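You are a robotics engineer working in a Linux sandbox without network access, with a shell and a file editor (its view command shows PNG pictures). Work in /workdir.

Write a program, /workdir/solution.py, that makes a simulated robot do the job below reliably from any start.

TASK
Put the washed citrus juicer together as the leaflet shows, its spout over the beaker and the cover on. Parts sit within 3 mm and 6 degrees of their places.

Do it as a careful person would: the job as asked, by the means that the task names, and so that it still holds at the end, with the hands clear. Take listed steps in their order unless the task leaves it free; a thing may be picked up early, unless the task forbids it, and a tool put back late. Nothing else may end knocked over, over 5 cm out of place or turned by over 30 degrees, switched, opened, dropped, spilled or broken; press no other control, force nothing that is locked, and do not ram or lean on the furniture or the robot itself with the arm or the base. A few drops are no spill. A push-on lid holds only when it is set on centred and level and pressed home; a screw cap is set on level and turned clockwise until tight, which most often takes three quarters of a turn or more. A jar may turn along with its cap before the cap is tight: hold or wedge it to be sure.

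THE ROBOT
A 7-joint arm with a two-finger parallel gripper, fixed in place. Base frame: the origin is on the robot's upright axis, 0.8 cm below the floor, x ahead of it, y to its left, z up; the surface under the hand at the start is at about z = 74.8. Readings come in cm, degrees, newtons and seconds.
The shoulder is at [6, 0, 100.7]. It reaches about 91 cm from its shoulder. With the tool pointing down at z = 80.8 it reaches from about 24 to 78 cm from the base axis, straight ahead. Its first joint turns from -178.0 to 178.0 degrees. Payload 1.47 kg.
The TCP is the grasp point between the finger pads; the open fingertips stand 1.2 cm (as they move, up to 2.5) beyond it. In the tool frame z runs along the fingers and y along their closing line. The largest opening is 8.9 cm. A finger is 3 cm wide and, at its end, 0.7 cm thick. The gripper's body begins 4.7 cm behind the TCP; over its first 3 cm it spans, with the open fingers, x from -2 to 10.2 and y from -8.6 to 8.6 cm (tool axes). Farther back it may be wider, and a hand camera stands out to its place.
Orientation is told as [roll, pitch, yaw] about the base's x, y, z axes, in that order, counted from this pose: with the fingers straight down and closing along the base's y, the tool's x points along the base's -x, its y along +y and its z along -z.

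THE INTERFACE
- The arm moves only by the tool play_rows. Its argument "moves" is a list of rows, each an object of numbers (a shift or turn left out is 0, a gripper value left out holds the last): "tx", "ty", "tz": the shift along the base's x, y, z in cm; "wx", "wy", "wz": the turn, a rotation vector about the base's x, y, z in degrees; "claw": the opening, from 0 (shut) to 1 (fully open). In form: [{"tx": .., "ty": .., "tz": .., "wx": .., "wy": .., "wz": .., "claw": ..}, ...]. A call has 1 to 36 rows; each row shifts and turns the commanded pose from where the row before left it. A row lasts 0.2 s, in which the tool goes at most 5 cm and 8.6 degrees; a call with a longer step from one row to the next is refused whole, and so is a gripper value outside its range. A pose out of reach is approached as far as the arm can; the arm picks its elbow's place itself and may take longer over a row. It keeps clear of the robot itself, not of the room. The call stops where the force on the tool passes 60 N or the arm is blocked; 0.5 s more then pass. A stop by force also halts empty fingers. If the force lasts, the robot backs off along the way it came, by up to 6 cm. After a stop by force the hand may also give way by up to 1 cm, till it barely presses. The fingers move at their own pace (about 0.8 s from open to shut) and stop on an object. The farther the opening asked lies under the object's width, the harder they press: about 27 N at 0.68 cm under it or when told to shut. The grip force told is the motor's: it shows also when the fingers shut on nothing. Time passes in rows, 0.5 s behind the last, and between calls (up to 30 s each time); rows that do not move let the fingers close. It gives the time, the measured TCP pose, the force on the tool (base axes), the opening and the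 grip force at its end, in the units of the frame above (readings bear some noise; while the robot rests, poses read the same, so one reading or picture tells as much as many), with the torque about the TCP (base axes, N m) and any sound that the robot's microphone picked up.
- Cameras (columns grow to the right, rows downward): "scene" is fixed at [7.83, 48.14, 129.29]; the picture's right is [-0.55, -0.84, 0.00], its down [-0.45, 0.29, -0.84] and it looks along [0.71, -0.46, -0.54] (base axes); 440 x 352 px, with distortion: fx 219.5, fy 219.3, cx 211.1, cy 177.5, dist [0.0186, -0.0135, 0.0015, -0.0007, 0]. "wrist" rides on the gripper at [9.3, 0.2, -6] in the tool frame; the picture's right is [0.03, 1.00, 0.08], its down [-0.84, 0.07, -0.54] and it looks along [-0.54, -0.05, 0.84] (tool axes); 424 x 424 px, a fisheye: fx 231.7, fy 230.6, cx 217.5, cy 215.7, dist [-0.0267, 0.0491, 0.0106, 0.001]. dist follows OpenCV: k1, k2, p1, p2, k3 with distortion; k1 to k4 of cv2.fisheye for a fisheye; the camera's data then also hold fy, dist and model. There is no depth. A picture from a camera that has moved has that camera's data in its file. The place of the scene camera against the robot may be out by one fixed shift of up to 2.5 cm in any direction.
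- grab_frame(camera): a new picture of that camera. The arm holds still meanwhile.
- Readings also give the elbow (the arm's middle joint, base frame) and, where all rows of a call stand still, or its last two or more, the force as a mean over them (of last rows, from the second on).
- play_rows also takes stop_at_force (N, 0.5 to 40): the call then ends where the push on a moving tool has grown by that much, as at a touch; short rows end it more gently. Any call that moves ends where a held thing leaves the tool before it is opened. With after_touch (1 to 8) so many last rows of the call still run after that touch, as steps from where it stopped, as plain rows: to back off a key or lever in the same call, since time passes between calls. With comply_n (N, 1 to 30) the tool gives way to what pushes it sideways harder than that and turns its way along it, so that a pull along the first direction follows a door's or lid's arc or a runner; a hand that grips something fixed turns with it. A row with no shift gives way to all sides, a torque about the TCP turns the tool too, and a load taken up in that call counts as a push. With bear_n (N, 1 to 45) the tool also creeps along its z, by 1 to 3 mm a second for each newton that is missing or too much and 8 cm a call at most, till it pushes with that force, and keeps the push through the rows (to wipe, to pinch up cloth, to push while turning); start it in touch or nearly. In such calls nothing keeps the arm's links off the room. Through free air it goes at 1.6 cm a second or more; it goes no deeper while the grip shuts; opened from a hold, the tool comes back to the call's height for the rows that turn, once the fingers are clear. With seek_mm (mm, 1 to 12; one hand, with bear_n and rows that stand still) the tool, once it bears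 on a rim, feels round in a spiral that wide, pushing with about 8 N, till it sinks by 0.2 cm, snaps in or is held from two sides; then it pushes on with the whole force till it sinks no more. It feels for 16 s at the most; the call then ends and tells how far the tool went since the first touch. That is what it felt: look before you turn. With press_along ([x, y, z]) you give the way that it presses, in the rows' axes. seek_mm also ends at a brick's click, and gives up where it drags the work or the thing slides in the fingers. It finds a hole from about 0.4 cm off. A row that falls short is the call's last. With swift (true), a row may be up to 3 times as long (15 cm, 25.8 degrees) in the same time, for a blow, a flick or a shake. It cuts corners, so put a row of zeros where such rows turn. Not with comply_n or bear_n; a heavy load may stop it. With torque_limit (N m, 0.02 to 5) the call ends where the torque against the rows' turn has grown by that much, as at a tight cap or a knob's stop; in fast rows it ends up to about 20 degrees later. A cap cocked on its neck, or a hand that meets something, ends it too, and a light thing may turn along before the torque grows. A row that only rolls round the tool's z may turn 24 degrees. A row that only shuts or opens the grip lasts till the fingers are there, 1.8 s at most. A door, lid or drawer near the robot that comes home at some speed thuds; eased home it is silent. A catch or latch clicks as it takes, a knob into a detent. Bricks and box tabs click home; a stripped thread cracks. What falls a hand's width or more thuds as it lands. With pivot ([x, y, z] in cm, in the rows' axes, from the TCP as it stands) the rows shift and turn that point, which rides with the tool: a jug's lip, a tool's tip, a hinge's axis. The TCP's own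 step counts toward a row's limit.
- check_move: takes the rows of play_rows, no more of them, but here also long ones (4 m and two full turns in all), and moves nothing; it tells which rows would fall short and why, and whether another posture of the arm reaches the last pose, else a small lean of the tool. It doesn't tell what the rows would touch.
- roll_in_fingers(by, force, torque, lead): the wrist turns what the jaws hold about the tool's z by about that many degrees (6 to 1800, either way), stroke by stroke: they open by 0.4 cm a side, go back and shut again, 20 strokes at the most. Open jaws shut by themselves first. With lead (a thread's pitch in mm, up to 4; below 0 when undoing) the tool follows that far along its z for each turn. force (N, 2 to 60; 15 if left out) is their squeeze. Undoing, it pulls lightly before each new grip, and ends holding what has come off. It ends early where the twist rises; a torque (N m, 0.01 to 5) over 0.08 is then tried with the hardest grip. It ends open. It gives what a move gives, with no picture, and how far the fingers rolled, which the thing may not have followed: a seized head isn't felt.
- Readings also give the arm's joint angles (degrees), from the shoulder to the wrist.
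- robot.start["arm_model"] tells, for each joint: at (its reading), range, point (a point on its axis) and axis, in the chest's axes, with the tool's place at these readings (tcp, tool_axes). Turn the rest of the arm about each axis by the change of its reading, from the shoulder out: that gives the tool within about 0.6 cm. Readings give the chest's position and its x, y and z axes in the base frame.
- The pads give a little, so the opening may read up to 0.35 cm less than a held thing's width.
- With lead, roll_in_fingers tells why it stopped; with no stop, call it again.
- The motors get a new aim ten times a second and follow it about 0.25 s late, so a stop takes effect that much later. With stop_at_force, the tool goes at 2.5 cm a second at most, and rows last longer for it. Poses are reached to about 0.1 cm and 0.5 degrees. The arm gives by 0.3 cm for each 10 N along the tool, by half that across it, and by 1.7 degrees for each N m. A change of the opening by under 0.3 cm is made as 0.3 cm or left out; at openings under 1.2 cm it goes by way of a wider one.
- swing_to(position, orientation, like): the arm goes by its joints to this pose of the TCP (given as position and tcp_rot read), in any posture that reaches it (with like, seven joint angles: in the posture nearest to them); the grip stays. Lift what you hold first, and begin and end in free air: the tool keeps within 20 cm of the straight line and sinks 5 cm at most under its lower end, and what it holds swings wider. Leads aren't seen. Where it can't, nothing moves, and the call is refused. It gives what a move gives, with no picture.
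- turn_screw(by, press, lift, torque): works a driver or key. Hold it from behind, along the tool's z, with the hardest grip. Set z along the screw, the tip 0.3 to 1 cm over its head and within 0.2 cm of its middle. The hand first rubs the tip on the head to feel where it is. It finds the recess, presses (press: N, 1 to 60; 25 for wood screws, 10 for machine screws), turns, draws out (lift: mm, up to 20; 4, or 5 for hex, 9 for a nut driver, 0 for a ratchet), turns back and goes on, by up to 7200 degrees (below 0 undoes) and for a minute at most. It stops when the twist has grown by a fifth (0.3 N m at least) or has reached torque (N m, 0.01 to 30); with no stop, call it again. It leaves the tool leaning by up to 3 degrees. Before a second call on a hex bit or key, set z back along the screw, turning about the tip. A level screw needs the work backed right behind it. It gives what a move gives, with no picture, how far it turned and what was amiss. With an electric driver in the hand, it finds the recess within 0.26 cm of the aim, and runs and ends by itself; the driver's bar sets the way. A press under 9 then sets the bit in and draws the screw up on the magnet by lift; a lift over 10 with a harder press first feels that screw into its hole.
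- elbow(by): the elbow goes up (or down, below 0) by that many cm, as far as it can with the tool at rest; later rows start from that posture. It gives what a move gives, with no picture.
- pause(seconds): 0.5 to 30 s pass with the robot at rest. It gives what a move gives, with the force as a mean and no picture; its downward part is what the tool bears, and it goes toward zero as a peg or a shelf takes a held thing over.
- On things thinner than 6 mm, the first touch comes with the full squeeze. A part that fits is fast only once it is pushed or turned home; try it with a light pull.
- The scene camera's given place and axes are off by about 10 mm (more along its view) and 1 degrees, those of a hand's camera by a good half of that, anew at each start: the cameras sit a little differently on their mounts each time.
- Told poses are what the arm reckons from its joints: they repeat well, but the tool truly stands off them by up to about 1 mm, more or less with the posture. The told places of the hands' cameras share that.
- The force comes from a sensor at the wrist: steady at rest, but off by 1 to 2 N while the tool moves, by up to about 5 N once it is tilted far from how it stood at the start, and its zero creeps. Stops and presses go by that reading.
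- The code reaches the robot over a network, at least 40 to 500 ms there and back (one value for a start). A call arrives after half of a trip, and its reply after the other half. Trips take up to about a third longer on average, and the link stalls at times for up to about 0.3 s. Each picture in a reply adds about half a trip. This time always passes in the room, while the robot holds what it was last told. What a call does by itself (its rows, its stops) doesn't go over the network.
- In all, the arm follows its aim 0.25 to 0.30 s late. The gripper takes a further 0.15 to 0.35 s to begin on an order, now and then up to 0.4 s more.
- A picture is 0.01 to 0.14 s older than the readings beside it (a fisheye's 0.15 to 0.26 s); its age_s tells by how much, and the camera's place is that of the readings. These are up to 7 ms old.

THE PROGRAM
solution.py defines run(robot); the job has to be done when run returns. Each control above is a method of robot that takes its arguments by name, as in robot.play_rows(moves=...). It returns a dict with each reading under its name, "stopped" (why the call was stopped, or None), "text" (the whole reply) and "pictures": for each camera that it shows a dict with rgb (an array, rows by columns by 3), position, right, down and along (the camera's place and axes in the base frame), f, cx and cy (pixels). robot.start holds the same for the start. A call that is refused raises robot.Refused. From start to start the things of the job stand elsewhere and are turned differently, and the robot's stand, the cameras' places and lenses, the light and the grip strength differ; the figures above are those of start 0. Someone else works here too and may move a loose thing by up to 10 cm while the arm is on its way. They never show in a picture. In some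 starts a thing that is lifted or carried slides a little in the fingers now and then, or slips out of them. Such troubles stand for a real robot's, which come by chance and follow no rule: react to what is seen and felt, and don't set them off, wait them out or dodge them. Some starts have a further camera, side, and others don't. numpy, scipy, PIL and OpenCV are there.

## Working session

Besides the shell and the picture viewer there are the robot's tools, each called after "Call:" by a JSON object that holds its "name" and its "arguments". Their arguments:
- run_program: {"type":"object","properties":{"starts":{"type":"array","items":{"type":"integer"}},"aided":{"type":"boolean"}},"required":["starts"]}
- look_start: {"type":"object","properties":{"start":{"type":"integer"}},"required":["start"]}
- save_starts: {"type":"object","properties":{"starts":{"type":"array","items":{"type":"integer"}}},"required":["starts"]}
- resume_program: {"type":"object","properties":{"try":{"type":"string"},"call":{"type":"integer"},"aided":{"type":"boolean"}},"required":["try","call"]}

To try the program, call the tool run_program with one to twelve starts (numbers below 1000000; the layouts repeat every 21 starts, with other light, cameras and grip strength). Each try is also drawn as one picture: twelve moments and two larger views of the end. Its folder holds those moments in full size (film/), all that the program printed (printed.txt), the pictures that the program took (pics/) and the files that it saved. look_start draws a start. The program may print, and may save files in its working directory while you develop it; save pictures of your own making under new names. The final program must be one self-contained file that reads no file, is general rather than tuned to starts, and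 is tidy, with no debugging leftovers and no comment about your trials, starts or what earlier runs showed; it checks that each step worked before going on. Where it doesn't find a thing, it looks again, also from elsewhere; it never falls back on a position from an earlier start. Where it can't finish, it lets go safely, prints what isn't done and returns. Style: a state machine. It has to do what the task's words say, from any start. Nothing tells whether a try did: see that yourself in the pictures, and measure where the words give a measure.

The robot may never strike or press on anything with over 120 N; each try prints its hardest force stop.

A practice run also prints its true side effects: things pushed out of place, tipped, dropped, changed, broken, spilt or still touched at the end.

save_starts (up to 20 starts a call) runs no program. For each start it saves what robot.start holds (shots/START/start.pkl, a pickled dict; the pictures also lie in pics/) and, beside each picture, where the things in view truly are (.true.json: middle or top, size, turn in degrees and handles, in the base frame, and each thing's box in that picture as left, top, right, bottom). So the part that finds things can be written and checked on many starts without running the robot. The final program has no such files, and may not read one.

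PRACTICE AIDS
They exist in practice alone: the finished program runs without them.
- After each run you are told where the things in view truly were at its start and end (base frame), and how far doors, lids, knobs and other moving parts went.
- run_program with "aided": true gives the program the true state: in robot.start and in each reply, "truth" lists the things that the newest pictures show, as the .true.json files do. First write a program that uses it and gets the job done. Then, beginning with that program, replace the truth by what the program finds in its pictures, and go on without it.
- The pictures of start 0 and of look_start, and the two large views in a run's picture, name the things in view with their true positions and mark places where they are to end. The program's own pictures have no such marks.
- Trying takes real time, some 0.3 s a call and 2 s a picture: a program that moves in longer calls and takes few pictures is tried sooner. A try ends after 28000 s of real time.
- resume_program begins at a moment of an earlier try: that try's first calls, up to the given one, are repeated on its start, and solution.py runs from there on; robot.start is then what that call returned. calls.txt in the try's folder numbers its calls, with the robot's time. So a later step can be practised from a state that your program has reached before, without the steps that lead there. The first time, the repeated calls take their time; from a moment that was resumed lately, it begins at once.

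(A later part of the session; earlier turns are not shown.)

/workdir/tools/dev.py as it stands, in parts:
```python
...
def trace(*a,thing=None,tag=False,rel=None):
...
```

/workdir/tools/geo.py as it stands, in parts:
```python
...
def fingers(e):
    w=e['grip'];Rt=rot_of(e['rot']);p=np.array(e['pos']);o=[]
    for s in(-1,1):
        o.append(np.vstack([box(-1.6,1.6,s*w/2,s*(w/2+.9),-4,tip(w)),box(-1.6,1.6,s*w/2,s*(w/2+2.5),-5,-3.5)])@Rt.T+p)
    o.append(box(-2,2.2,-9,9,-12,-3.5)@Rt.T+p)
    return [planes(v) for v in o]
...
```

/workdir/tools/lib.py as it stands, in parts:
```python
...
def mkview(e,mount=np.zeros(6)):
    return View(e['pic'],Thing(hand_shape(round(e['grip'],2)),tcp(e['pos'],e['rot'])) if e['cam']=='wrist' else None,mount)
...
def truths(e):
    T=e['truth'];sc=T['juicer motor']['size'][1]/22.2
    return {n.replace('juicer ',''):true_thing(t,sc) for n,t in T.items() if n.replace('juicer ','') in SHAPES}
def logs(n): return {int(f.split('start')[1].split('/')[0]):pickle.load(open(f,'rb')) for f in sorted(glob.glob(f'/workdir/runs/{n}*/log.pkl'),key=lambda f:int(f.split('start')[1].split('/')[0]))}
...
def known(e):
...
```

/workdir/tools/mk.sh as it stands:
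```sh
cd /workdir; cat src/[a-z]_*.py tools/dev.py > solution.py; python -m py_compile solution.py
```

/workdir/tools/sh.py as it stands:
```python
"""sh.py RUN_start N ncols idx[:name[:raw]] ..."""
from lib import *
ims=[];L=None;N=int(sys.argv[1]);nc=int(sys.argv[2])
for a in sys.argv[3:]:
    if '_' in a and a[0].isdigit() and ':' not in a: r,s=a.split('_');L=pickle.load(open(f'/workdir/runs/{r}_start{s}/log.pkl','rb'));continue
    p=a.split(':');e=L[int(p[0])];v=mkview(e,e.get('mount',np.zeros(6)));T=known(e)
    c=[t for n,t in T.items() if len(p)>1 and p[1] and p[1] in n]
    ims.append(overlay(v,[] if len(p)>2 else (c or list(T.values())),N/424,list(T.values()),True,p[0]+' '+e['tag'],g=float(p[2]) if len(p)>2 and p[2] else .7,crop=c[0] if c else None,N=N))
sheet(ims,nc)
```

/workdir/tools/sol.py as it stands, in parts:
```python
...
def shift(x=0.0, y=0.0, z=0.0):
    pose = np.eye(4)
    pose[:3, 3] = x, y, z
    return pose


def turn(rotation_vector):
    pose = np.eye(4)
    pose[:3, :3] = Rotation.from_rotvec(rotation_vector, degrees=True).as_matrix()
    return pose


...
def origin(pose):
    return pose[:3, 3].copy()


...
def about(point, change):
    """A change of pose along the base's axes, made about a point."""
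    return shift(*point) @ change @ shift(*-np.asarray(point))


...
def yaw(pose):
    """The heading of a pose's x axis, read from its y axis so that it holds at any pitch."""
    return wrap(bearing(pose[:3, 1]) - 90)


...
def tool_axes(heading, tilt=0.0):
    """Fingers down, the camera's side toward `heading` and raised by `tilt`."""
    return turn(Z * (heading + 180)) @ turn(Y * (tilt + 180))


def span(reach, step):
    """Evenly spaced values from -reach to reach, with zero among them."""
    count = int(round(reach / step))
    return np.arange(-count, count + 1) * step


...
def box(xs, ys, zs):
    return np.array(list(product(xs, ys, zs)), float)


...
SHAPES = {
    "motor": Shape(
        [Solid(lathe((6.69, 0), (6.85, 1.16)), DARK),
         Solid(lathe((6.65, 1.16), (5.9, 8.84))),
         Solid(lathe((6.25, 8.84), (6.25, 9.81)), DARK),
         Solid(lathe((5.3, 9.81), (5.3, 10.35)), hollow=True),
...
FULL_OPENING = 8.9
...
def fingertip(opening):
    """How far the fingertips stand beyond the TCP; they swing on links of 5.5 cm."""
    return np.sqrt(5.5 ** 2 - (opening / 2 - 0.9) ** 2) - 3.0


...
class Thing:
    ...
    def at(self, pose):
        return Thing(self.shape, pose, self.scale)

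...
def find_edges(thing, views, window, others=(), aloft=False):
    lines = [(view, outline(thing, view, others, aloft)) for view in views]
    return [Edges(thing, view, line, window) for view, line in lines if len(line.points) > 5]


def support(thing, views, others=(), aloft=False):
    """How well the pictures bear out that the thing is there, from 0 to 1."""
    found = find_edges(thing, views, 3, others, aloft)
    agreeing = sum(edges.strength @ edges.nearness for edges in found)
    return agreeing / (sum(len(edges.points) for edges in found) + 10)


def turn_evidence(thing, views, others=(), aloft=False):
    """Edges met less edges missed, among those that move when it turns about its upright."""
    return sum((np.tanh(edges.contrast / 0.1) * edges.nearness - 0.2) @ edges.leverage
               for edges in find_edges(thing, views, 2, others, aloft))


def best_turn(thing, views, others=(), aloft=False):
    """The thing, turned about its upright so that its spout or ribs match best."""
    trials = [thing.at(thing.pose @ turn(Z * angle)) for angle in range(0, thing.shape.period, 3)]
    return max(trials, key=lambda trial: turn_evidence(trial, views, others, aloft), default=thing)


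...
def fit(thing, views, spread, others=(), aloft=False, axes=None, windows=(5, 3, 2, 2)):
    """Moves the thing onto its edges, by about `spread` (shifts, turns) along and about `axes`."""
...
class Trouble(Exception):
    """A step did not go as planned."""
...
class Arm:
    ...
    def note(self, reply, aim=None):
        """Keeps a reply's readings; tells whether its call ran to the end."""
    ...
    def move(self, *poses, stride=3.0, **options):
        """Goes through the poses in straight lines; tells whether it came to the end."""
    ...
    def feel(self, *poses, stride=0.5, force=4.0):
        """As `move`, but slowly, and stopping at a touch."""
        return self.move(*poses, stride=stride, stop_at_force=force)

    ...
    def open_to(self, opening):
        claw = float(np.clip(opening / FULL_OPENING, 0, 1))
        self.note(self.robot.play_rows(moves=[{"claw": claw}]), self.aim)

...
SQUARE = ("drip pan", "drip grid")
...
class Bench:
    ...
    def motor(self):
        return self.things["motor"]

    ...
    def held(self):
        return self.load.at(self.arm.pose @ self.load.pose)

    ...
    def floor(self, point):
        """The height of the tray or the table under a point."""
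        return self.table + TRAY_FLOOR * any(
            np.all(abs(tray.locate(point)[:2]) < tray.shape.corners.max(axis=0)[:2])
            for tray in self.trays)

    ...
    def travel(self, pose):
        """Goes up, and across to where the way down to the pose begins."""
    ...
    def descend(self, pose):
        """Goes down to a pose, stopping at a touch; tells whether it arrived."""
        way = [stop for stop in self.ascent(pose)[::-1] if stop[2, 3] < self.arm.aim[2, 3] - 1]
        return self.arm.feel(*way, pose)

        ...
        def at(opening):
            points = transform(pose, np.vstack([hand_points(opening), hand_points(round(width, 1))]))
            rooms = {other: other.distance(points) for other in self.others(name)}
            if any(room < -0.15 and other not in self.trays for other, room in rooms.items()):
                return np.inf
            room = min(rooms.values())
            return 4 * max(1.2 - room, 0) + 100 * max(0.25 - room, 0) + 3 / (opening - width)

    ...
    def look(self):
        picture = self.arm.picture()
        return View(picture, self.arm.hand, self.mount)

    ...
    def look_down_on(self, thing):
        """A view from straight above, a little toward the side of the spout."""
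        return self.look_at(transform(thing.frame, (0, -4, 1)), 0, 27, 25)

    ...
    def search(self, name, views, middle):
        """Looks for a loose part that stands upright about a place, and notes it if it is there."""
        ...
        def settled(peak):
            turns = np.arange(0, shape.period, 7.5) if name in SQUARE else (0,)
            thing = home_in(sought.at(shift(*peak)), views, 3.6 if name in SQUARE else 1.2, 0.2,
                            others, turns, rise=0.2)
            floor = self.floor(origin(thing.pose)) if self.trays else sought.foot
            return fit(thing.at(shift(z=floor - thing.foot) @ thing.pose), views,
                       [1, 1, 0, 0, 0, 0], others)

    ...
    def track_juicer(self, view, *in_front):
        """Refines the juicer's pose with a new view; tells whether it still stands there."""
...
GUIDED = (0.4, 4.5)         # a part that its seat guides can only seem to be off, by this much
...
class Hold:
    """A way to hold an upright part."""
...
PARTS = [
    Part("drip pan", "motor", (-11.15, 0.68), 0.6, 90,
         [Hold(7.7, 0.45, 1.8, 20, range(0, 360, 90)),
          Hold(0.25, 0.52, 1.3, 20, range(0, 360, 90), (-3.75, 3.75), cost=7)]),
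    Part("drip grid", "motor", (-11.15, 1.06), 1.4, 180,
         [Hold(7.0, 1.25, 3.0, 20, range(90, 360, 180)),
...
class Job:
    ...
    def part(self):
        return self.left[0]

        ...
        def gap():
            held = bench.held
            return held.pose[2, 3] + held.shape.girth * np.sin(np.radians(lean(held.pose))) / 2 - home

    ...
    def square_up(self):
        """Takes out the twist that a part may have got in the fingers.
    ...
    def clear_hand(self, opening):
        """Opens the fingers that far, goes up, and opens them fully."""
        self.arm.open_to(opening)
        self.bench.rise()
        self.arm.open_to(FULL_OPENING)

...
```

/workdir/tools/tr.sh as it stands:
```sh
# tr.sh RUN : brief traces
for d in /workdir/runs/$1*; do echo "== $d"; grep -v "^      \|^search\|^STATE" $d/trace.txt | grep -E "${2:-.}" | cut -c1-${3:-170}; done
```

```bash
cd /workdir && export OMP_NUM_THREADS=1; cat > tools/tf.sh <<'E'
# tf.sh RUN_start from to : full trace
grep -v "^         off\|^search" /workdir/runs/$1/trace.txt | sed -n "/${2:-.}/,/${3:-NEVER}/p" | sed 's/ q \[[^]]*\]//; s/; the commanded.*//; s/ tool \[[^]]*\]//; s/^ *#/#/; s/stopped in //' | cut -c1-${4:-150} | tr '\n' '~' | sed 's/#[0-9]* pic \([0-9]*\)~/[\1] /g' | tr '~' '\n'
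E
sh tools/tf.sh 033_start112 "STATE fit_in dust" "STATE withdraw"; sh tools/tf.sh 033_start113 "STATE fit_in dust" "STATE let_go";  sh tools/tf.sh 033_start108 "STATE fit_in drip pan" "TROUBLE" 170| head -16; python tools/sh.py 330 4 033_112 83::.8 84::.8 033_113 113::.8 114::.8
```

```text
STATE fit_in dust cover
[83] load [0.68 0.67 0.56] [-0.    0.02  0.  ] | err [-0.01  0.    0.04] yaw 0.0 tilt 0/0
juicer 0.65 [0.11 0.05 0.  ] | err [0.16 0.02 0.06] yaw -0.9 tilt 0/0
#309 play_ t525 [46.61, -12.12, 99.05] [-0.1, 30.0, 163.9] F [-0.4, 1.0, -0.7] T [-0.12, -0.06, -0.07] w 2.41 24.1  
#310 play_ t528 [46.66, -12.13, 97.9] [-0.2, 30.1, 163.9] F [-0.6, 0.8, 0.0] T [-0.07, -0.13, -0.03] w 2.41 24.2 row 11: TOUCH
[84] load [0.69 0.71 0.57] [-0.01  0.01  0.  ] | err [-0.04  0.02  0.05] yaw 0.0 tilt 0/0
gap dust cover 0.13 [0. 0. 0.] False | err [-0.04  0.02  0.05] yaw 0.0 tilt 0/0 | TRUE rel [ 0.17 -0.24 14.03] yaw 108.0
STATE square_up dust cover
STATE let_go dust cover
#313 play_ t531 [46.67, -12.13, 97.9] [-0.2, 30.0, 163.4] F [-0.5, 1.1, -0.5] T [-0.13, -0.11, -0.06] w 3.36 0.1  
#314 play_ t533 [46.61, -12.08, 102.35] [-0.2, 30.1, 163.4] F [-0.3, 0.7, -0.6] T [-0.1, -0.1, -0.05] w 3.36 0.1  
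#315 play_ t534 [46.62, -12.08, 102.33] [-0.2, 30.1, 163.4] F [-0.4, 0.8, -0.5] T [-0.1, -0.1, -0.06] w 8.87 0.0  
STATE inspect dust cover
[85] juicer 0.55 [-0.13 -0.02  0.  ] | err [-0.02 -0.03  0.06] yaw -0.1 tilt 0/0
#318 swing t537 [43.8, -13.82, 104.82] [0.0, 27.1, 159.7] F [-0.1, 0.6, -0.3] T [-0.08, -0.05, -0.04] w 8.87 0.0  
[86] placed dust cover 2 0.68 [0.02 0.02] 0.0 0 | err [-0.06 -0.   -0.06] yaw 0.0 tilt 0/0 | TRUE rel [ 0.13 -0.1  14.03] yaw 112.0
STATE withdraw 
STATE fit_in dust cover
[112] load [0.57 0.58 0.5 ] [-0.   -0.01  0.  ] | err [0.01 0.04 0.35] yaw 0.0 tilt 0/1
juicer 0.61 [-0.04  0.06  0.  ] | err [-0.02  0.03  0.1 ] yaw -0.2 tilt 0/0
#401 play_ t746 [49.19, 40.64, 99.74] [0.4, 27.7, -125.7] F [0.6, 0.1, -0.9] T [0.0, 0.09, 0.02] w 2.5 18.8  
#402 play_ t749 [49.2, 40.66, 98.76] [0.3, 27.7, -125.8] F [0.5, 0.2, 0.5] T [0.03, 0.12, 0.0] w 2.5 18.6 row 10: TOUCH
[113] load [0.57 0.58 0.48] [-0.02 -0.02  0.  ] | err [0.05 0.05 0.22] yaw 0.0 tilt 0/0
gap dust cover 0.31 [0. 0. 0.] False | err [0.05 0.05 0.22] yaw 0.0 tilt 0/0 | TRUE rel [ 0.07 -0.01 14.04] yaw 142.0
#405 play_ t768 [49.24, 40.58, 98.72] [0.5, 27.7, -124.1] F [-0.6, 0.3, 2.2] T [-0.01, 0.02, 0.0] w 2.54 18.4  {'the tool went since the first touch':
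#406 play_ t770 [49.22, 40.56, 98.72] [0.5, 27.7, -124.1] F [0.2, 0.0, 0.8] T [0.05, 0.03, 0.02] w 2.54 19.2 row 4: TOUCH
[114] load [0.55 0.57 0.5 ] [-0.01  0.06  0.  ] | err [-0.01  0.01  0.18] yaw 0.0 tilt 0/0
gap dust cover 0.28 [0. 0. 0.] True | err [-0.01  0.01  0.18] yaw 0.0 tilt 0/0 | TRUE rel [ 0.01 -0.09 14.04] yaw 145.0
STATE square_up dust cover
STATE let_go dust cover
STATE fit_in drip pan
[16] load [0.72 0.7  0.47] [-0.02  0.    0.  ] | err [-0.07 -0.09  0.01] yaw 0.4 tilt 0/0
juicer 0.83 [-0.01  0.07  0.  ] | err [-0.01  0.02  0.04] yaw 0.6 tilt 0/0
#48 play_ t91 [37.58, -5.41, 78.77] [-0.2, 0.0, 31.3] F [-0.4, 0.0, -0.6] T [0.0, -0.06, 0.0] w 8.13 23.5  
#49 play_ t92 [37.57, -5.42, 78.31] [-0.2, 0.0, 31.2] F [-0.1, 0.3, 0.3] T [-0.02, -0.03, -0.01] w 8.13 23.7 row 6: TOUCH
[17] load [0.7  0.73 0.45] [-0.   -0.04  0.06] | err [-0.02 -0.17  0.14] yaw 0.2 tilt 0/0
gap drip pan 0.69 [0. 0. 0.] False | err [-0.02 -0.17  0.14] yaw 0.2 tilt 0/0 | TRUE rel [  0.03 -11.07   1.23] yaw 0.0
#52 play_ t112 [37.72, -5.22, 77.93] [0.2, 0.3, 31.6] F [-2.4, 0.0, 1.6] T [-0.02, -0.09, -0.03] w 8.13 23.5  {'the tool went since the first touch': [0.08, 0.18, -0.38]}
#53 play_ t113 [37.76, -5.23, 77.93] [0.2, 0.2, 31.6] F [-0.7, 0.1, -0.5] T [-0.02, -0.09, -0.01] w 8.13 23.7 row 1: TOUCH
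[18] load [0.69 0.71 0.69] [-0.04 -0.11  0.  ] | err [-0.08 -0.18  0.16] yaw -0.4 tilt 1/1
gap drip pan 0.33 [0. 0. 0.] True | err [-0.08 -0.18  0.16] yaw -0.4 tilt 1/1 | TRUE rel [ -0.01 -11.12   0.85] yaw 0.0
#56 play_ t116 [37.79, -5.1, 78.64] [0.1, -0.3, 31.6] F [-0.5, -0.1, -0.4] T [0.02, -0.08, 0.0] w 8.13 23.2  
#57 play_ t118 [37.86, -5.12, 78.31] [0.1, -0.4, 31.6] F [-0.1, 0.3, 0.4] T [-0.05, -0.07, 0.0] w 8.13 23.5 row 5: TOUCH
[19] load [0.74 0.74 0.56] [0.06 0.06 0.  ] | err [ 0.   -0.11  0.14] yaw -0.4 tilt 0/0
gap drip pan 0.7 [0.   0.25 0.  ] False | err [ 0.   -0.11  0.14] yaw -0.4 tilt 0/0 | TRUE rel [ -0.04 -10.99   1.23] yaw 0.0
#60 play_ t137 [37.77, -4.79, 77.9] [0.0, 0.6, 31.5] F [-2.8, -0.7, 1.8] T [-0.03, -0.08, -0.07] w 8.13 23.5  {'the tool went since the first touch': [-0.14, 0.35, -0.38]
```

View /workdir/v/a.png

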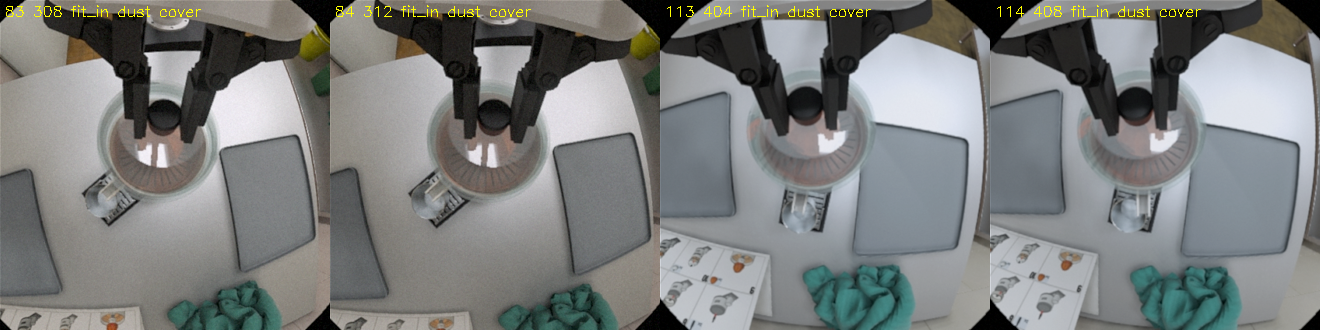

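```bash
cd /workdir && export OMP_NUM_THREADS=1; for d in runs/033*; do echo -n "${d##*start}: "; grep -E "^(gap|placed) (drive shaft|small reamer)" $d/trace.txt | awk '{printf "%s/%s:%s ", $1,$3,$NF}'; echo; done; sh tools/tf.sh 033_start29 "STATE square_up drive" "STATE inspect" | cut -c1-130; grep -h "^gap" runs/0{28,30,32,33}*/trace.txt | python -c "
import sys,re,collections,numpy as np
D=collections.defaultdict(list)
seat={'pan':.71,'grid':1.1,'beaker':2.1,'shaft':9.88,'bowl':9.88,'strainer':14.2,'reamer':14.76,'cover':14.02}
for l in sys.stdin:
    w=l.split();z=float(re.search(r'TRUE rel \[(.*?)\]',l)[1].split()[2])-seat[w[2]];D[w[1]+w[2],z>.28].append((float(w[3]),z))
for k,a in sorted(D.items()):a=np.array(a);print(k,len(a),np.percentile(a[:,0],[0,10,50,90,100]).round(2),'true',np.percentile(a[:,1],[0,50,100]).round(2))
"; grep "^search" runs/033_start106/trace.txt | cut -c1-100 | awk '{print $2,$3}' | sort | uniq -c; grep "^search" runs/033_start106/trace.txt | tail -12 | cut -c1-120
```

```text
105: gap/shaft:-3.0 placed/shaft:-2.0 gap/reamer:4.0 placed/reamer:3.0 
106: gap/shaft:-1.0 gap/shaft:0.0 placed/shaft:0.0 gap/reamer:1.0 placed/reamer:1.0 
108: gap/shaft:1.0 placed/shaft:-0.0 gap/reamer:-1.0 placed/reamer:-1.0 
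109: gap/shaft:-1.0 placed/shaft:1.0 gap/reamer:0.0 placed/reamer:0.0 
110: gap/shaft:0.0 placed/shaft:1.0 gap/reamer:3.0 placed/reamer:3.0 
112: gap/shaft:0.0 placed/shaft:1.0 gap/reamer:-1.0 placed/reamer:-2.0 
113: gap/shaft:4.0 placed/shaft:3.0 gap/reamer:-1.0 placed/reamer:-1.0 
115: gap/shaft:0.0 placed/shaft:0.0 gap/reamer:0.0 placed/reamer:0.0 
116: gap/shaft:0.0 placed/shaft:-2.0 gap/reamer:-2.0 placed/reamer:-1.0 
29: gap/shaft:-6.0 placed/shaft:-6.0 gap/reamer:1.0 placed/reamer:1.0 
STATE square_up drive shaft
#233 play_ t369 [49.68, 40.9, 92.95] [0.0, -0.1, -151.1] F [-0.1, -0.5, 0.0] T [0.07, 0.0, 0.02] w 2.19 0.0  
#234 play_ t370 [49.68, 40.91, 92.95] [0.0, -0.1, -147.2] F [0.1, -0.3, 0.0] T [0.05, 0.02, 0.02] w 2.19 0.0  
#235 play_ t371 [49.67, 40.91, 92.94] [0.0, -0.1, -147.2] F [0.1, -0.4, -0.1] T [0.07, 0.03, 0.02] w 1.0 24.2  
#236 play_ t372 [49.68, 40.91, 92.94] [0.0, -0.1, -147.2] F [0.1, -0.3, -0.1] T [0.05, 0.02, 0.02] w 2.19 0.1  
#237 play_ t374 [49.71, 40.88, 92.93] [0.0, -0.1, -155.4] F [0.0, -0.4, -0.3] T [0.07, 0.01, 0.01] w 2.19 0.1  
#238 play_ t375 [49.7, 40.89, 92.92] [0.0, -0.1, -155.4] F [0.1, -0.3, -0.2] T [0.1, 0.04, 0.01] w 1.0 23.9  
#239 play_ t376 [49.7, 40.89, 92.92] [0.0, -0.1, -155.4] F [0.1, -0.4, -0.3] T [0.07, 0.01, 0.01] w 2.19 0.0  
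#240 play_ t377 [49.69, 40.89, 92.92] [0.0, -0.1, -151.6] F [-0.1, -0.4, -0.1] T [0.06, 0.0, 0.01] w 2.19 0.1  
#241 play_ t378 [49.69, 40.89, 92.92] [0.0, -0.1, -151.6] F [-0.1, -0.4, -0.2] T [0.06, 0.01, 0.01] w 1.0 24.3  
STATE let_go drive shaft
#242 play_ t380 [49.69, 40.89, 92.91] [0.0, -0.1, -151.6] F [0.0, -0.4, -0.1] T [0.06, 0.01, 0.01] w 2.01 0.0  
#243 play_ t381 [49.67, 40.88, 97.33] [0.0, -0.1, -151.7] F [0.1, -0.5, -0.1] T [0.07, 0.02, 0.01] w 2.01 0.0  
#244 play_ t382 [49.66, 40.88, 97.32] [0.0, -0.1, -151.5] F [0.0, -0.5, -0.3] T [0.06, 0.0, 0.01] w 8.87 0.0  
STATE inspect drive shaft
('dripgrid', False) 29 [-0.09 -0.    0.06  0.16  0.27] true [-0.06  0.04  0.21]
('dripgrid', True) 19 [1.02 1.32 1.38 1.45 1.47] true [1.2  1.31 1.38]
('drippan', False) 33 [-0.06 -0.01  0.1   0.33  0.41] true [-0.05  0.06  0.14]
('drippan', True) 58 [0.21 0.36 0.61 0.76 0.9 ] true [0.29 0.52 0.65]
('driveshaft', False) 29 [-0.06 -0.02  0.03  0.07  0.16] true [-0.05  0.01  0.05]
('driveshaft', True) 1 [0.74 0.74 0.74 0.74 0.74] true [0.82 0.82 0.82]
('dustcover', False) 29 [-2.34 -0.02  0.09  0.17  0.31] true [-0.07  0.02  0.11]
('dustcover', True) 2 [0.36 0.4  0.57 0.74 0.78] true [0.68 0.69 0.69]
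('juicebeaker', False) 29 [-0.05  0.    0.05  0.1   0.15] true [-0.01  0.05  0.1 ]
('juicebowl', False) 33 [-0.1  -0.05  0.01  0.21  0.34] true [-0.77 -0.04  0.04]
('largereamer', False) 29 [-0.07 -0.04  0.    0.07  0.09] true [-0.12 -0.05  0.04]
('pulpstrainer', False) 29 [-0.19 -0.12  0.07  0.23  0.3 ] true [-0.26 -0.06  0.2 ]
('smallreamer', False) 28 [-0.09 -0.03  0.01  0.06  0.08] true [-0.06  0.01  0.07]
      1 drip grid
      1 drip pan
      3 drive shaft
      3 dust cover
      1 juice beaker
     31 juice bowl
      3 large reamer
      3 pulp strainer
      3 small reamer
search juice bowl [0.2  0.16 0.19 0.14] | err [ 18.53 -42.8   -0.44] tool [ 6.37 46.  ] yaw 156.0 tilt 0/0
search juice bowl [0.58 0.28 0.09] | err [ 0.07  0.11 -0.44] tool [-0.12  0.01] yaw 156.0 tilt 0/0
search juice bowl [0.23 0.26 0.04 0.12] | err [-53.22 -14.83  -0.44] tool [-34.23 -37.94] yaw 156.0 tilt 0/0
search juice bowl [0.22 0.21 0.04] | err [-53.09 -34.61  -0.44] tool [ 3.81 63.19] yaw 156.0 tilt 0/0
search juice bowl [0.03 0.03 0.05 0.07] | err [-52.2  -68.87  -0.44] tool [29.65 78.89] yaw 156.0 tilt 0/0
search juice bowl [0.39 0.11 0.12] | err [-0.11  0.2  -0.44] tool [-0.19 -0.22] yaw 156.0 tilt 0/0
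search juice bowl [0.19 0.07 0.11 0.12] | err [ 0.13  5.93 -0.44] tool [ 3.14 -4.4 ] yaw 156.0 tilt 0/0
search juice bowl [0.2  0.21 0.21] | err [ 18.02 -67.38  -0.44] tool [49.97 36.88] yaw 156.0 tilt 0/0
search juice bowl [0.15 0.17 0.22 0.13] | err [ 15.75 -54.21  -0.44] tool [40.94 28.81] yaw 156.0 tilt 0/0
search juice bowl [0.1  0.13 0.12] | err [13.69 -2.02 -0.44] tool [10.64  5.2 ] yaw 156.0 tilt 0/0
search juice bowl [0.19 0.18 0.16 0.13] | err [ 18.6  -42.78  -0.44] tool [ 6.5  45.97] yaw 156.0 tilt 0/0
search juice bowl [0.59 0.28 0.26] | err [ 0.06  0.11 -0.44] tool [-0.13 -0.  ] yaw 156.0 tilt 0/0
```

```bash
cd /workdir && export OMP_NUM_THREADS=1; cat > tools/ss.py <<'E'
import sys,re,glob,collections,numpy as np
T=collections.defaultdict(list);F=collections.defaultdict(list);K=collections.defaultdict(list);P=collections.defaultdict(list);Lo=collections.defaultdict(list);J=[]
for r in sys.argv[1:]:
  for f in glob.glob(f'/workdir/runs/{r}*/trace.txt'):
    for l in open(f):
        if l.startswith('STATE'):cur=l.split(None,2)[2].strip() if len(l.split())>2 else ''
        m=re.match(r'search (\w+ \w+) \[(.+?)\] \| err \[(.*?)\]',l)
        if m:
            s=list(map(float,m[2].split()));e=np.array(m[3].split(),float)
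            (T if np.hypot(*e[:2])<1 else F)[m[1]].append(max(s))
        m=re.match(r'track (\w+ \w+) ([\d.]+) .*err \[(.*?)\]',l)
        if m and np.hypot(*np.array(m[3].split(),float)[:2])<.6:K[m[1]].append(float(m[2]))
        m=re.match(r'placed (\w+ \w+) \d ([\d.]+)',l)
        if m:P[m[1]].append(float(m[2]))
        m=re.match(r'load \[(.*?)\].*err \[(.*?)\]',l)
        if m and np.linalg.norm(np.array(m[2].split(),float))<1:Lo[cur].append(max(map(float,m[1].split())))
        m=re.match(r'juicer ([\d.]+)',l)
        if m:J.append(float(m[1]))
for n in T:print(n,'true',sorted(T[n])[:4],'false',sorted(F[n])[-3:],'track',sorted(K[n])[:3],'load',sorted(Lo[n])[:2],'placed',sorted(P[n])[:3])
print('juicer',sorted(J)[:8])
E
python tools/ss.py 024 028 030 032 033; sh tools/tf.sh 033_start113 "STATE approach large" "STATE fit_in dust" 110 | grep -v "^#" | grep -B3 -A3 TROUBLE;  sh tools/tf.sh 033_start116 "STATE approach drip grid" "STATE carry" 110 | grep -v "^#" | grep -B3 TROUBLE; python tools/sh.py 320 4 033_106 5:: 6:: 7:: 033_113 2:: 
```

```text
dust cover true [0.55, 0.56, 0.57, 0.57] false [0.36, 0.36, 0.37] track [0.39, 0.49, 0.5] load [0.44, 0.45] placed [0.52, 0.54, 0.55]
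drip pan true [0.79, 0.79, 0.8, 0.82] false [] track [0.53, 0.53, 0.54] load [0.45, 0.46] placed [0.41, 0.47, 0.5]
drip grid true [0.86, 0.88, 0.91, 0.92] false [0.21, 0.23] track [0.91, 0.93, 0.93] load [0.0, 0.0] placed [0.94, 0.94, 0.94]
juice beaker true [0.67, 0.71, 0.72, 0.73] false [0.43, 0.45, 0.46] track [0.63, 0.65, 0.65] load [0.76, 0.76] placed [0.71, 0.72, 0.73]
juice bowl true [0.37, 0.38, 0.39, 0.51] false [0.26, 0.28, 0.29] track [0.49, 0.51, 0.53] load [0.63, 0.65] placed [0.54, 0.57, 0.58]
pulp strainer true [0.88, 0.89, 0.89, 0.9] false [0.25, 0.26, 0.3] track [0.81, 0.82, 0.84] load [0.58, 0.59] placed [0.57, 0.58, 0.6]
large reamer true [0.77, 0.77, 0.78, 0.78] false [0.29, 0.29, 0.31] track [0.71, 0.71, 0.72] load [0.5, 0.51] placed [0.68, 0.69, 0.7]
small reamer true [0.57, 0.57, 0.58, 0.61] false [0.48, 0.48, 0.59] track [0.57, 0.64, 0.64] load [0.5, 0.66] placed [0.65, 0.66, 0.66]
drive shaft true [0.68, 0.72, 0.72, 0.74] false [0.47, 0.48, 0.52] track [0.55, 0.62, 0.63] load [0.52, 0.53] placed [0.53, 0.62, 0.66]
juicer [0.49, 0.51, 0.51, 0.52, 0.52, 0.52, 0.53, 0.53]
[87] track large reamer 0.76 [-0.06  0.01  0.  ] | err [-0.16 -0.05  0.07] yaw -4.6 tilt 0/0
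STATE take large reamer
[88] track large reamer 0.05 [-0.15 -0.05  0.  ] | err [0.49 6.4  0.07] yaw -7.0 tilt 0/0
TROUBLE take the large reamer is not where it was
STATE recover large reamer
[89] STATE find_part large reamer
[90] #330 swing t614 [68.57, 28.26, 100.62] [0.1, 4.8, -117.3] F [0.5, 0.1, -0.3] T [0.0, 0.08, 0.0] w 8.89 0.1  
--
[104] load [0.44 0.45 0.44] [-0.02 -0.02  0.  ] | err [-0.18  0.01  0.27] yaw 0.0 tilt 0/3
[105] load [0.4  0.44 0.14] [-0.15  0.12  0.16] | err [-0.28  0.02  0.41] yaw 0.0 tilt 2/3
juicer 0.51 [ 0.18 -0.07  0.  ] | err [ 0.13 -0.    0.1 ] yaw 0.5 tilt 0/0
TROUBLE carry the juicer is not where it was
STATE recover dust cover
[106] load [0.48 0.48 0.16] [ 0.   -0.01  0.  ] | err [-0.28  0.02  0.41] yaw 0.0 tilt 2/3
STATE find_juicer dust cover
[20] track drip grid 0.94 [-0.1   0.02  0.  ] | err [0.01 0.05 0.05] yaw -0.1 tilt 0/0
STATE take drip grid
[21] track drip grid 0.05 [-0.06 -0.08  0.  ] | err [-1.75 -8.53  0.05] yaw 0.2 tilt 0/0
TROUBLE take the drip grid is not where it was
```

View /workdir/v/a.png

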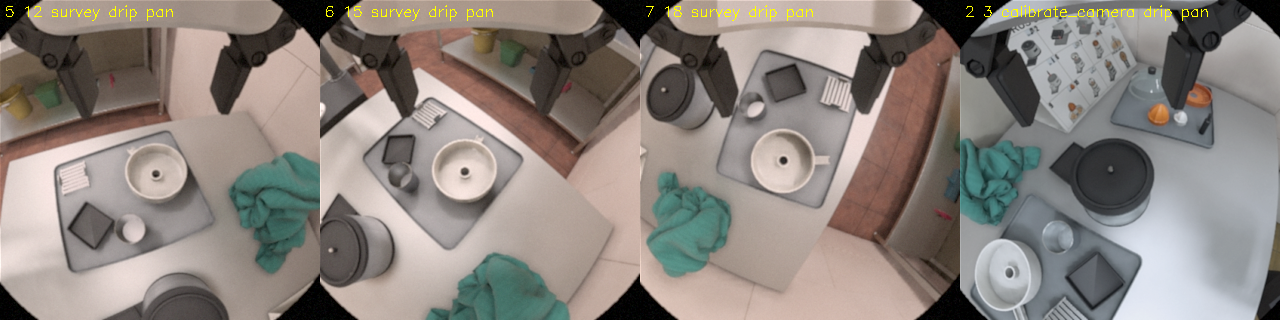

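```bash
cd /workdir && export OMP_NUM_THREADS=1; cat > tools/ed.py <<'E'
class F:
    def __init__(s,n):
        import glob;s.p=glob.glob(f'/workdir/src/{n}_*.py')[0];s.s=open(s.p).read()
    def __call__(s,a,b):
        assert s.s.count(a)==1,(s.s.count(a),a);s.s=s.s.replace(a,b);open(s.p,'w').write(s.s)
    def between(s,a,b,new):
        assert s.s.count(a)==1,(s.s.count(a),a);i=s.s.index(a);j=s.s.index(b,i);s.s=s.s[:i]+new+s.s[j:];open(s.p,'w').write(s.s)
E
cd tools; python - <<'E'
from ed import F
b=F('b')
b("(9.8, 5.0, 7.2)), 0.6, 0.52)","(9.8, 5.0, 7.2)), 0.6, 0.42)")
b("(1.5, 3.3, 5.8)), 0.7, 0.5)","(1.5, 3.3, 5.8)), 0.68, 0.4)")
b("(1, 1.3, 6.9)), 0.8, 0.8)","(1, 1.3, 6.9)), 0.78, 0.8)")
b("(4.9, 5.6, 6.8))),","(4.9, 5.6, 6.8)), 0.46, 0.38),")
b("(1.8, 5.0, 6.5)), 0.6, 0.55)","(1.8, 5.0, 6.5)), 0.6, 0.5)")
b("(2.9, 0, 1.4))),","(2.9, 0, 1.4)), 0.53),")
b('''SHAFT_FLATS = 0.95          # the width of the shaft's hexagonal tip
''','''SHAFT_FLATS = 0.95          # the width of the shaft's hexagonal tip
SHAFT_PLAY = 24             # how far the shaft turns on the motor's stub, from stop to stop
''')
c=F('c')
c('''    shifts = box(span(reach, step), span(reach, step), [0])
''','''    shifts = box(span(reach, step), span(reach, step), span(rise, 1.0))
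''')
e=F('e')
e("turns=range(0, 360, 15), rise=2)","turns=range(0, 360, 15), rise=1)")
e('''            floor = self.floor(origin(thing.pose)) if self.trays else sought.foot
            return fit(thing.at(shift(z=floor - thing.foot) @ thing.pose), views,
                       [1, 1, 0, 0, 0, 0], others)
''','''            expected = self.floor(origin(thing.pose)) if self.trays else sought.foot
            stands = [fit(thing.at(shift(z=floor - thing.foot) @ thing.pose), views,
                          [1, 1, 0, 0, 0, 0], others) for floor in (sought.foot, self.table)]
            return max(((support(stand, views, others) - 0.25 * abs(stand.foot - expected), stand)
                        for stand in stands), key=first)
''')
e('''            found = [(support(thing, views, others), thing) for thing in map(settled, batch)]
''','''            found = [settled(peak) for peak in batch]
''')
d=F('d')
d('''    def give_way(self):''','''    def turn_to_stop(self, point, way):
        """Turns slowly about the upright through a point (way: 1 or -1) until that is resisted."""
        self.move(*[about(point, turn(Z * way * 0.9 * row)) @ self.aim for row in range(1, 36)],
                  torque_limit=0.06)

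    def give_way(self):''')
f=F('f')
f("turns=range(0, 360, 10), rise=2)","turns=range(0, 360, 10), rise=4)")
f('''if score < SHAPES["motor"].check:''','''if score < 0.85 * SHAPES["motor"].proof:''')
f("Hold(7.7, 0.45, 1.8,","Hold(7.7, 0.65, 1.8,")
f("Hold(0.25, 0.52, 1.3,","Hold(0.25, 0.65, 1.3,")
f("Hold(7.0, 1.25, 3.0,","Hold(7.0, 1.42, 3.0,")
f("Hold(0.27, 1.25, 2.2,","Hold(0.27, 1.42, 2.2,")
f("sink=3.0)","sink=3.05)")
f('''    play: tuple = GUIDED ''','''    gap: float = 0.3        # how far above that it may seem to be when it is home
    play: tuple = GUIDED ''')
f("play=(0.2, 4.5)),","gap=0.48, play=(0.2, 4.5)),")
f('''MOTOR_STUB = Hold(0.8, 10.1, 11.0, 0, range(30, 360, 60))
''','''MOTOR_STUB = Hold(0.8, 10.1, 11.0, 0, range(30, 360, 60))
SPOUT = (0, -9.2, 10.1)     # where the fingertips straddle it, in the motor's frame
SPOUT_WIDTH = 1.76
''')
f('''        if self.troubles > 1 and self.part.name in SQUARE and self.overreach.any():
            return self.draw_motor
        return self.approach
''','''        return self.draw_motor if self.overreach.any() else self.approach
''')
f('''        bench.look(); trace("tipped", thing=("motor", bench.motor))  # DEV
        arm.give_way()
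        bench.look(); trace("tipped", thing=("motor", bench.motor))  # DEV
''','''        arm.give_way()
''')
f('''        self.overreach = origin(over_tongue)''','''        self.troubles = 0
        self.overreach = origin(over_tongue)''')
f('''        """Lowers the part until it bears; if that is too early, feels round for its seat."""
''','''        """Lowers the part until it bears; if that is too early, feels round for its seat.

        Feeling round would turn the bowl, so what goes onto that is first tried without.
        """
''')
f('''            for seeking in (False, True):
''','''            for seeking in (False, True)[:1 if part.base == "juice bowl" and self.troubles < 2 else 2]:
''')
f("if gap() < 0.3 and (","if gap() < part.gap and (")
f.between('''    def square_up(self):''','''    def let_go''','''    def square_up(self):
        """Takes out the twist that a part may have got in the fingers.

        That of the shaft cannot be seen, so it is set midway between its stops on the stub.
        """
        arm, bench = self.arm, self.bench
        seat, axis = self.seat(self.spin).pose, origin(bench.held.pose)
        stops = []
        for way in (1, -1, 1, -1) if self.part.name == "drive shaft" else ():
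            arm.turn_to_stop(axis, way)
            stops.append(yaw(inv(seat) @ bench.held.pose))
            if np.ptp(stops) > 0.8 * SHAFT_PLAY:
                break
        twist = (min(stops, default=0) + max(stops, default=0)) / 2 - yaw(inv(seat) @ bench.held.pose)
        if self.part.period and abs(twist) > 1.8:
            trace("twist", round(twist, 1), np.round(stops, 1))  # DEV
            lift, goal = shift(z=0.25), about(axis, turn(Z * twist)) @ arm.aim
            if not arm.feel(lift @ arm.aim, lift @ goal, force=8):
                raise Trouble(f"the {self.part.name} does not turn into line")
            arm.feel(goal, stride=0.15, force=3)
        return self.let_go

''')
f("return self.find_part if self.left else self.withdraw","return self.find_part if self.left else self.check_spout")
f('''    def withdraw(self):
''','''    # States: the end

    def check_spout(self):
        """The bowl turns easily, so the later parts may have taken its spout off the beaker."""
        bench = self.bench
        if not hasattr(self, "tested"): self.tested = 1; return self.turn_spout(10)  # DEV
        views = [bench.look_down_on(bench.things["juice bowl"])]
        if not bench.track_juicer(views[0]):
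            raise Trouble("the juicer is not where it was")
        others = bench.others("juice bowl")
        bowl = best_turn(bench.things["juice bowl"], views, others, aloft=True)
        bowl = fit(bowl, views, [0, 0, 0, 0, 0, 3], others, aloft=True, windows=(3, 2, 2))
        bench.things["juice bowl"] = bowl
        self.spout_in_line = abs(yaw(inv(bench.motor.pose) @ bowl.pose)) < 3.5
        trace("spout", round(yaw(inv(bench.motor.pose) @ bowl.pose), 1), round(turn_evidence(bowl, views, others, True)), thing=("juice bowl", bowl), rel=PARTS[4])  # DEV
        return self.withdraw if self.spout_in_line or self.troubles > 2 else self.turn_spout

    def turn_spout(self, wrong=0):
        """Sets the open fingers about the spout's right place and sweeps it there by shutting them."""
        arm, bench = self.arm, self.bench
        self.troubles += 1
        width = SPOUT_WIDTH * self.scale + 0.15
        pose = (bench.motor.pose @ shift(*np.multiply(SPOUT, self.scale)) @ tool_axes(-90)
                @ shift(z=-fingertip(width)))
        pose = about(origin(bench.motor.pose), turn(Z * wrong)) @ pose  # DEV
        bench.travel(pose)
        if not bench.descend(pose):
            raise Trouble("the hand met something at the spout")
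        arm.open_to(width, rows=15)
        self.clear_hand(width + 2)
        return self.check_spout

    def withdraw(self):
''')
f('''        if self.left:
            print("Not done: " + ", ".join(part.name for part in self.left))
''','''        if self.left:
            print("Not done: " + ", ".join(part.name for part in self.left))
        elif not self.spout_in_line:
            print("Not done: the spout does not stand straight over the beaker")
''')
f('''        self.grasp, self.spin = None, 0
''','''        self.grasp, self.spin = None, 0
        self.spout_in_line = False
''')
f('''        if giving_up or not self.left:
            return self.withdraw
''','''        if giving_up:
            return self.withdraw
        if not self.left:
            return self.find_juicer
''')
f("        return self.carry if bench.load else self.find_part\n","        if bench.load:\n            return self.carry\n        return self.find_part if self.left else self.check_spout\n")
d('''    def open_to(self, opening):
        claw = float(np.clip(opening / FULL_OPENING, 0, 1))
        self.note(self.robot.play_rows(moves=[{"claw": claw}]), self.aim)
''','''    def open_to(self, opening, rows=1):
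        claws = np.clip(np.linspace(self.opening, opening, rows + 1)[1:] / FULL_OPENING, 0, 1)
        self.note(self.robot.play_rows(moves=[{"claw": claw} for claw in claws.tolist()]), self.aim)
''')
E
cd ..; sh tools/mk.sh; cat > tools/sy.py <<'E'
from lib import *
for r in sys.argv[1:]:
  o=[]
  for s,L in logs(r).items():
    e=L[-1];v=mkview(e,e['mount']);K=known(e);T=truths(e);oth=[t for n,t in K.items() if n!='juice bowl']
    b=best_turn(K['juice bowl'],[v],oth,True);lev=sum(g.leverage.sum() for g in find_edges(b,[v],2,oth));b2=fit(b,[v],[0,0,0,0,0,3],oth,True,windows=(3,2,2))
    o.append('%d: %.1f/%.0f e%d l%d'%(s,yaw(inv(K['motor'].pose)@b2.pose),yaw(inv(T['motor'].pose)@T['juice bowl'].pose),turn_evidence(b2,[v],oth,True),lev))
  print('; '.join(o))
E
python tools/sy.py 030 033; sh tools/tr.sh 033_start105 "small reamer" 120; sh tools/tr.sh 033_start110 "track small reamer" 120
```

```text
9: -0.1/-2 e8 l12; 12: -0.5/0 e17 l28; 13: 0.7/-1 e15 l25; 16: -0.5/-1 e17 l27; 17: -0.4/0 e18 l31; 18: -0.1/-1 e8 l12; 19: -0.5/0 e22 l31; 29: -0.2/0 e13 l18
29: 1.5/1 e12 l18; 105: -11.9/-1 e8 l24; 106: -1.2/-1 e10 l25; 108: 2.7/0 e14 l19; 109: 8.6/0 e6 l12; 110: -0.6/-1 e7 l12; 112: 12.3/-10 e7 l32; 113: 12.6/12 e7 l17; 115: 0.4/0 e17 l26; 116: -0.1/0 e12 l27
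== /workdir/runs/033_start105
plan small reamer 6.3 tilt 0 width 3.6 5.6
track small reamer 0.7 [-0.12  0.03  0.  ] | err [-0.12  0.07  0.08] tool [-0.14 -0.  ] yaw 17.0 tilt 0/0
track small reamer 0.78 [ 0.15 -0.12  0.  ] | err [ 0.03 -0.05  0.08] tool [0.05 0.03] yaw -1.7 tilt 0/0
track small reamer 0.77 [ 0.01 -0.03  0.  ] | err [ 0.04 -0.09  0.08] tool [0.08 0.06] yaw -0.7 tilt 0/0
width small reamer -0.08
gap small reamer 0.05 [0. 0. 0.] False | err [ 0.09 -0.02  0.1 ] tool [0.09 0.01] yaw -1.4 tilt 0/0 | TRUE rel [-0.13  0
placed small reamer 1 0.8 [-0.07  0.02] 1.1 12 | err [ 0.11 -0.02  0.05] tool [0.11 0.02] yaw -0.7 tilt 0/0 | TRUE rel [
== /workdir/runs/033_start110
track small reamer 0.7 [-0.16  0.03  0.  ] | err [-0.16 -0.    0.03] tool [-0.15  0.05] yaw -21.0 tilt 0/0
track small reamer 0.76 [ 0.14 -0.05  0.  ] | err [-0.02 -0.05  0.03] tool [0.   0.06] yaw -2.4 tilt 0/0
track small reamer 0.67 [ 0.03 -0.02  0.  ] | err [ 0.01 -0.07  0.03] tool [0.03 0.07] yaw -0.8 tilt 0/0
```

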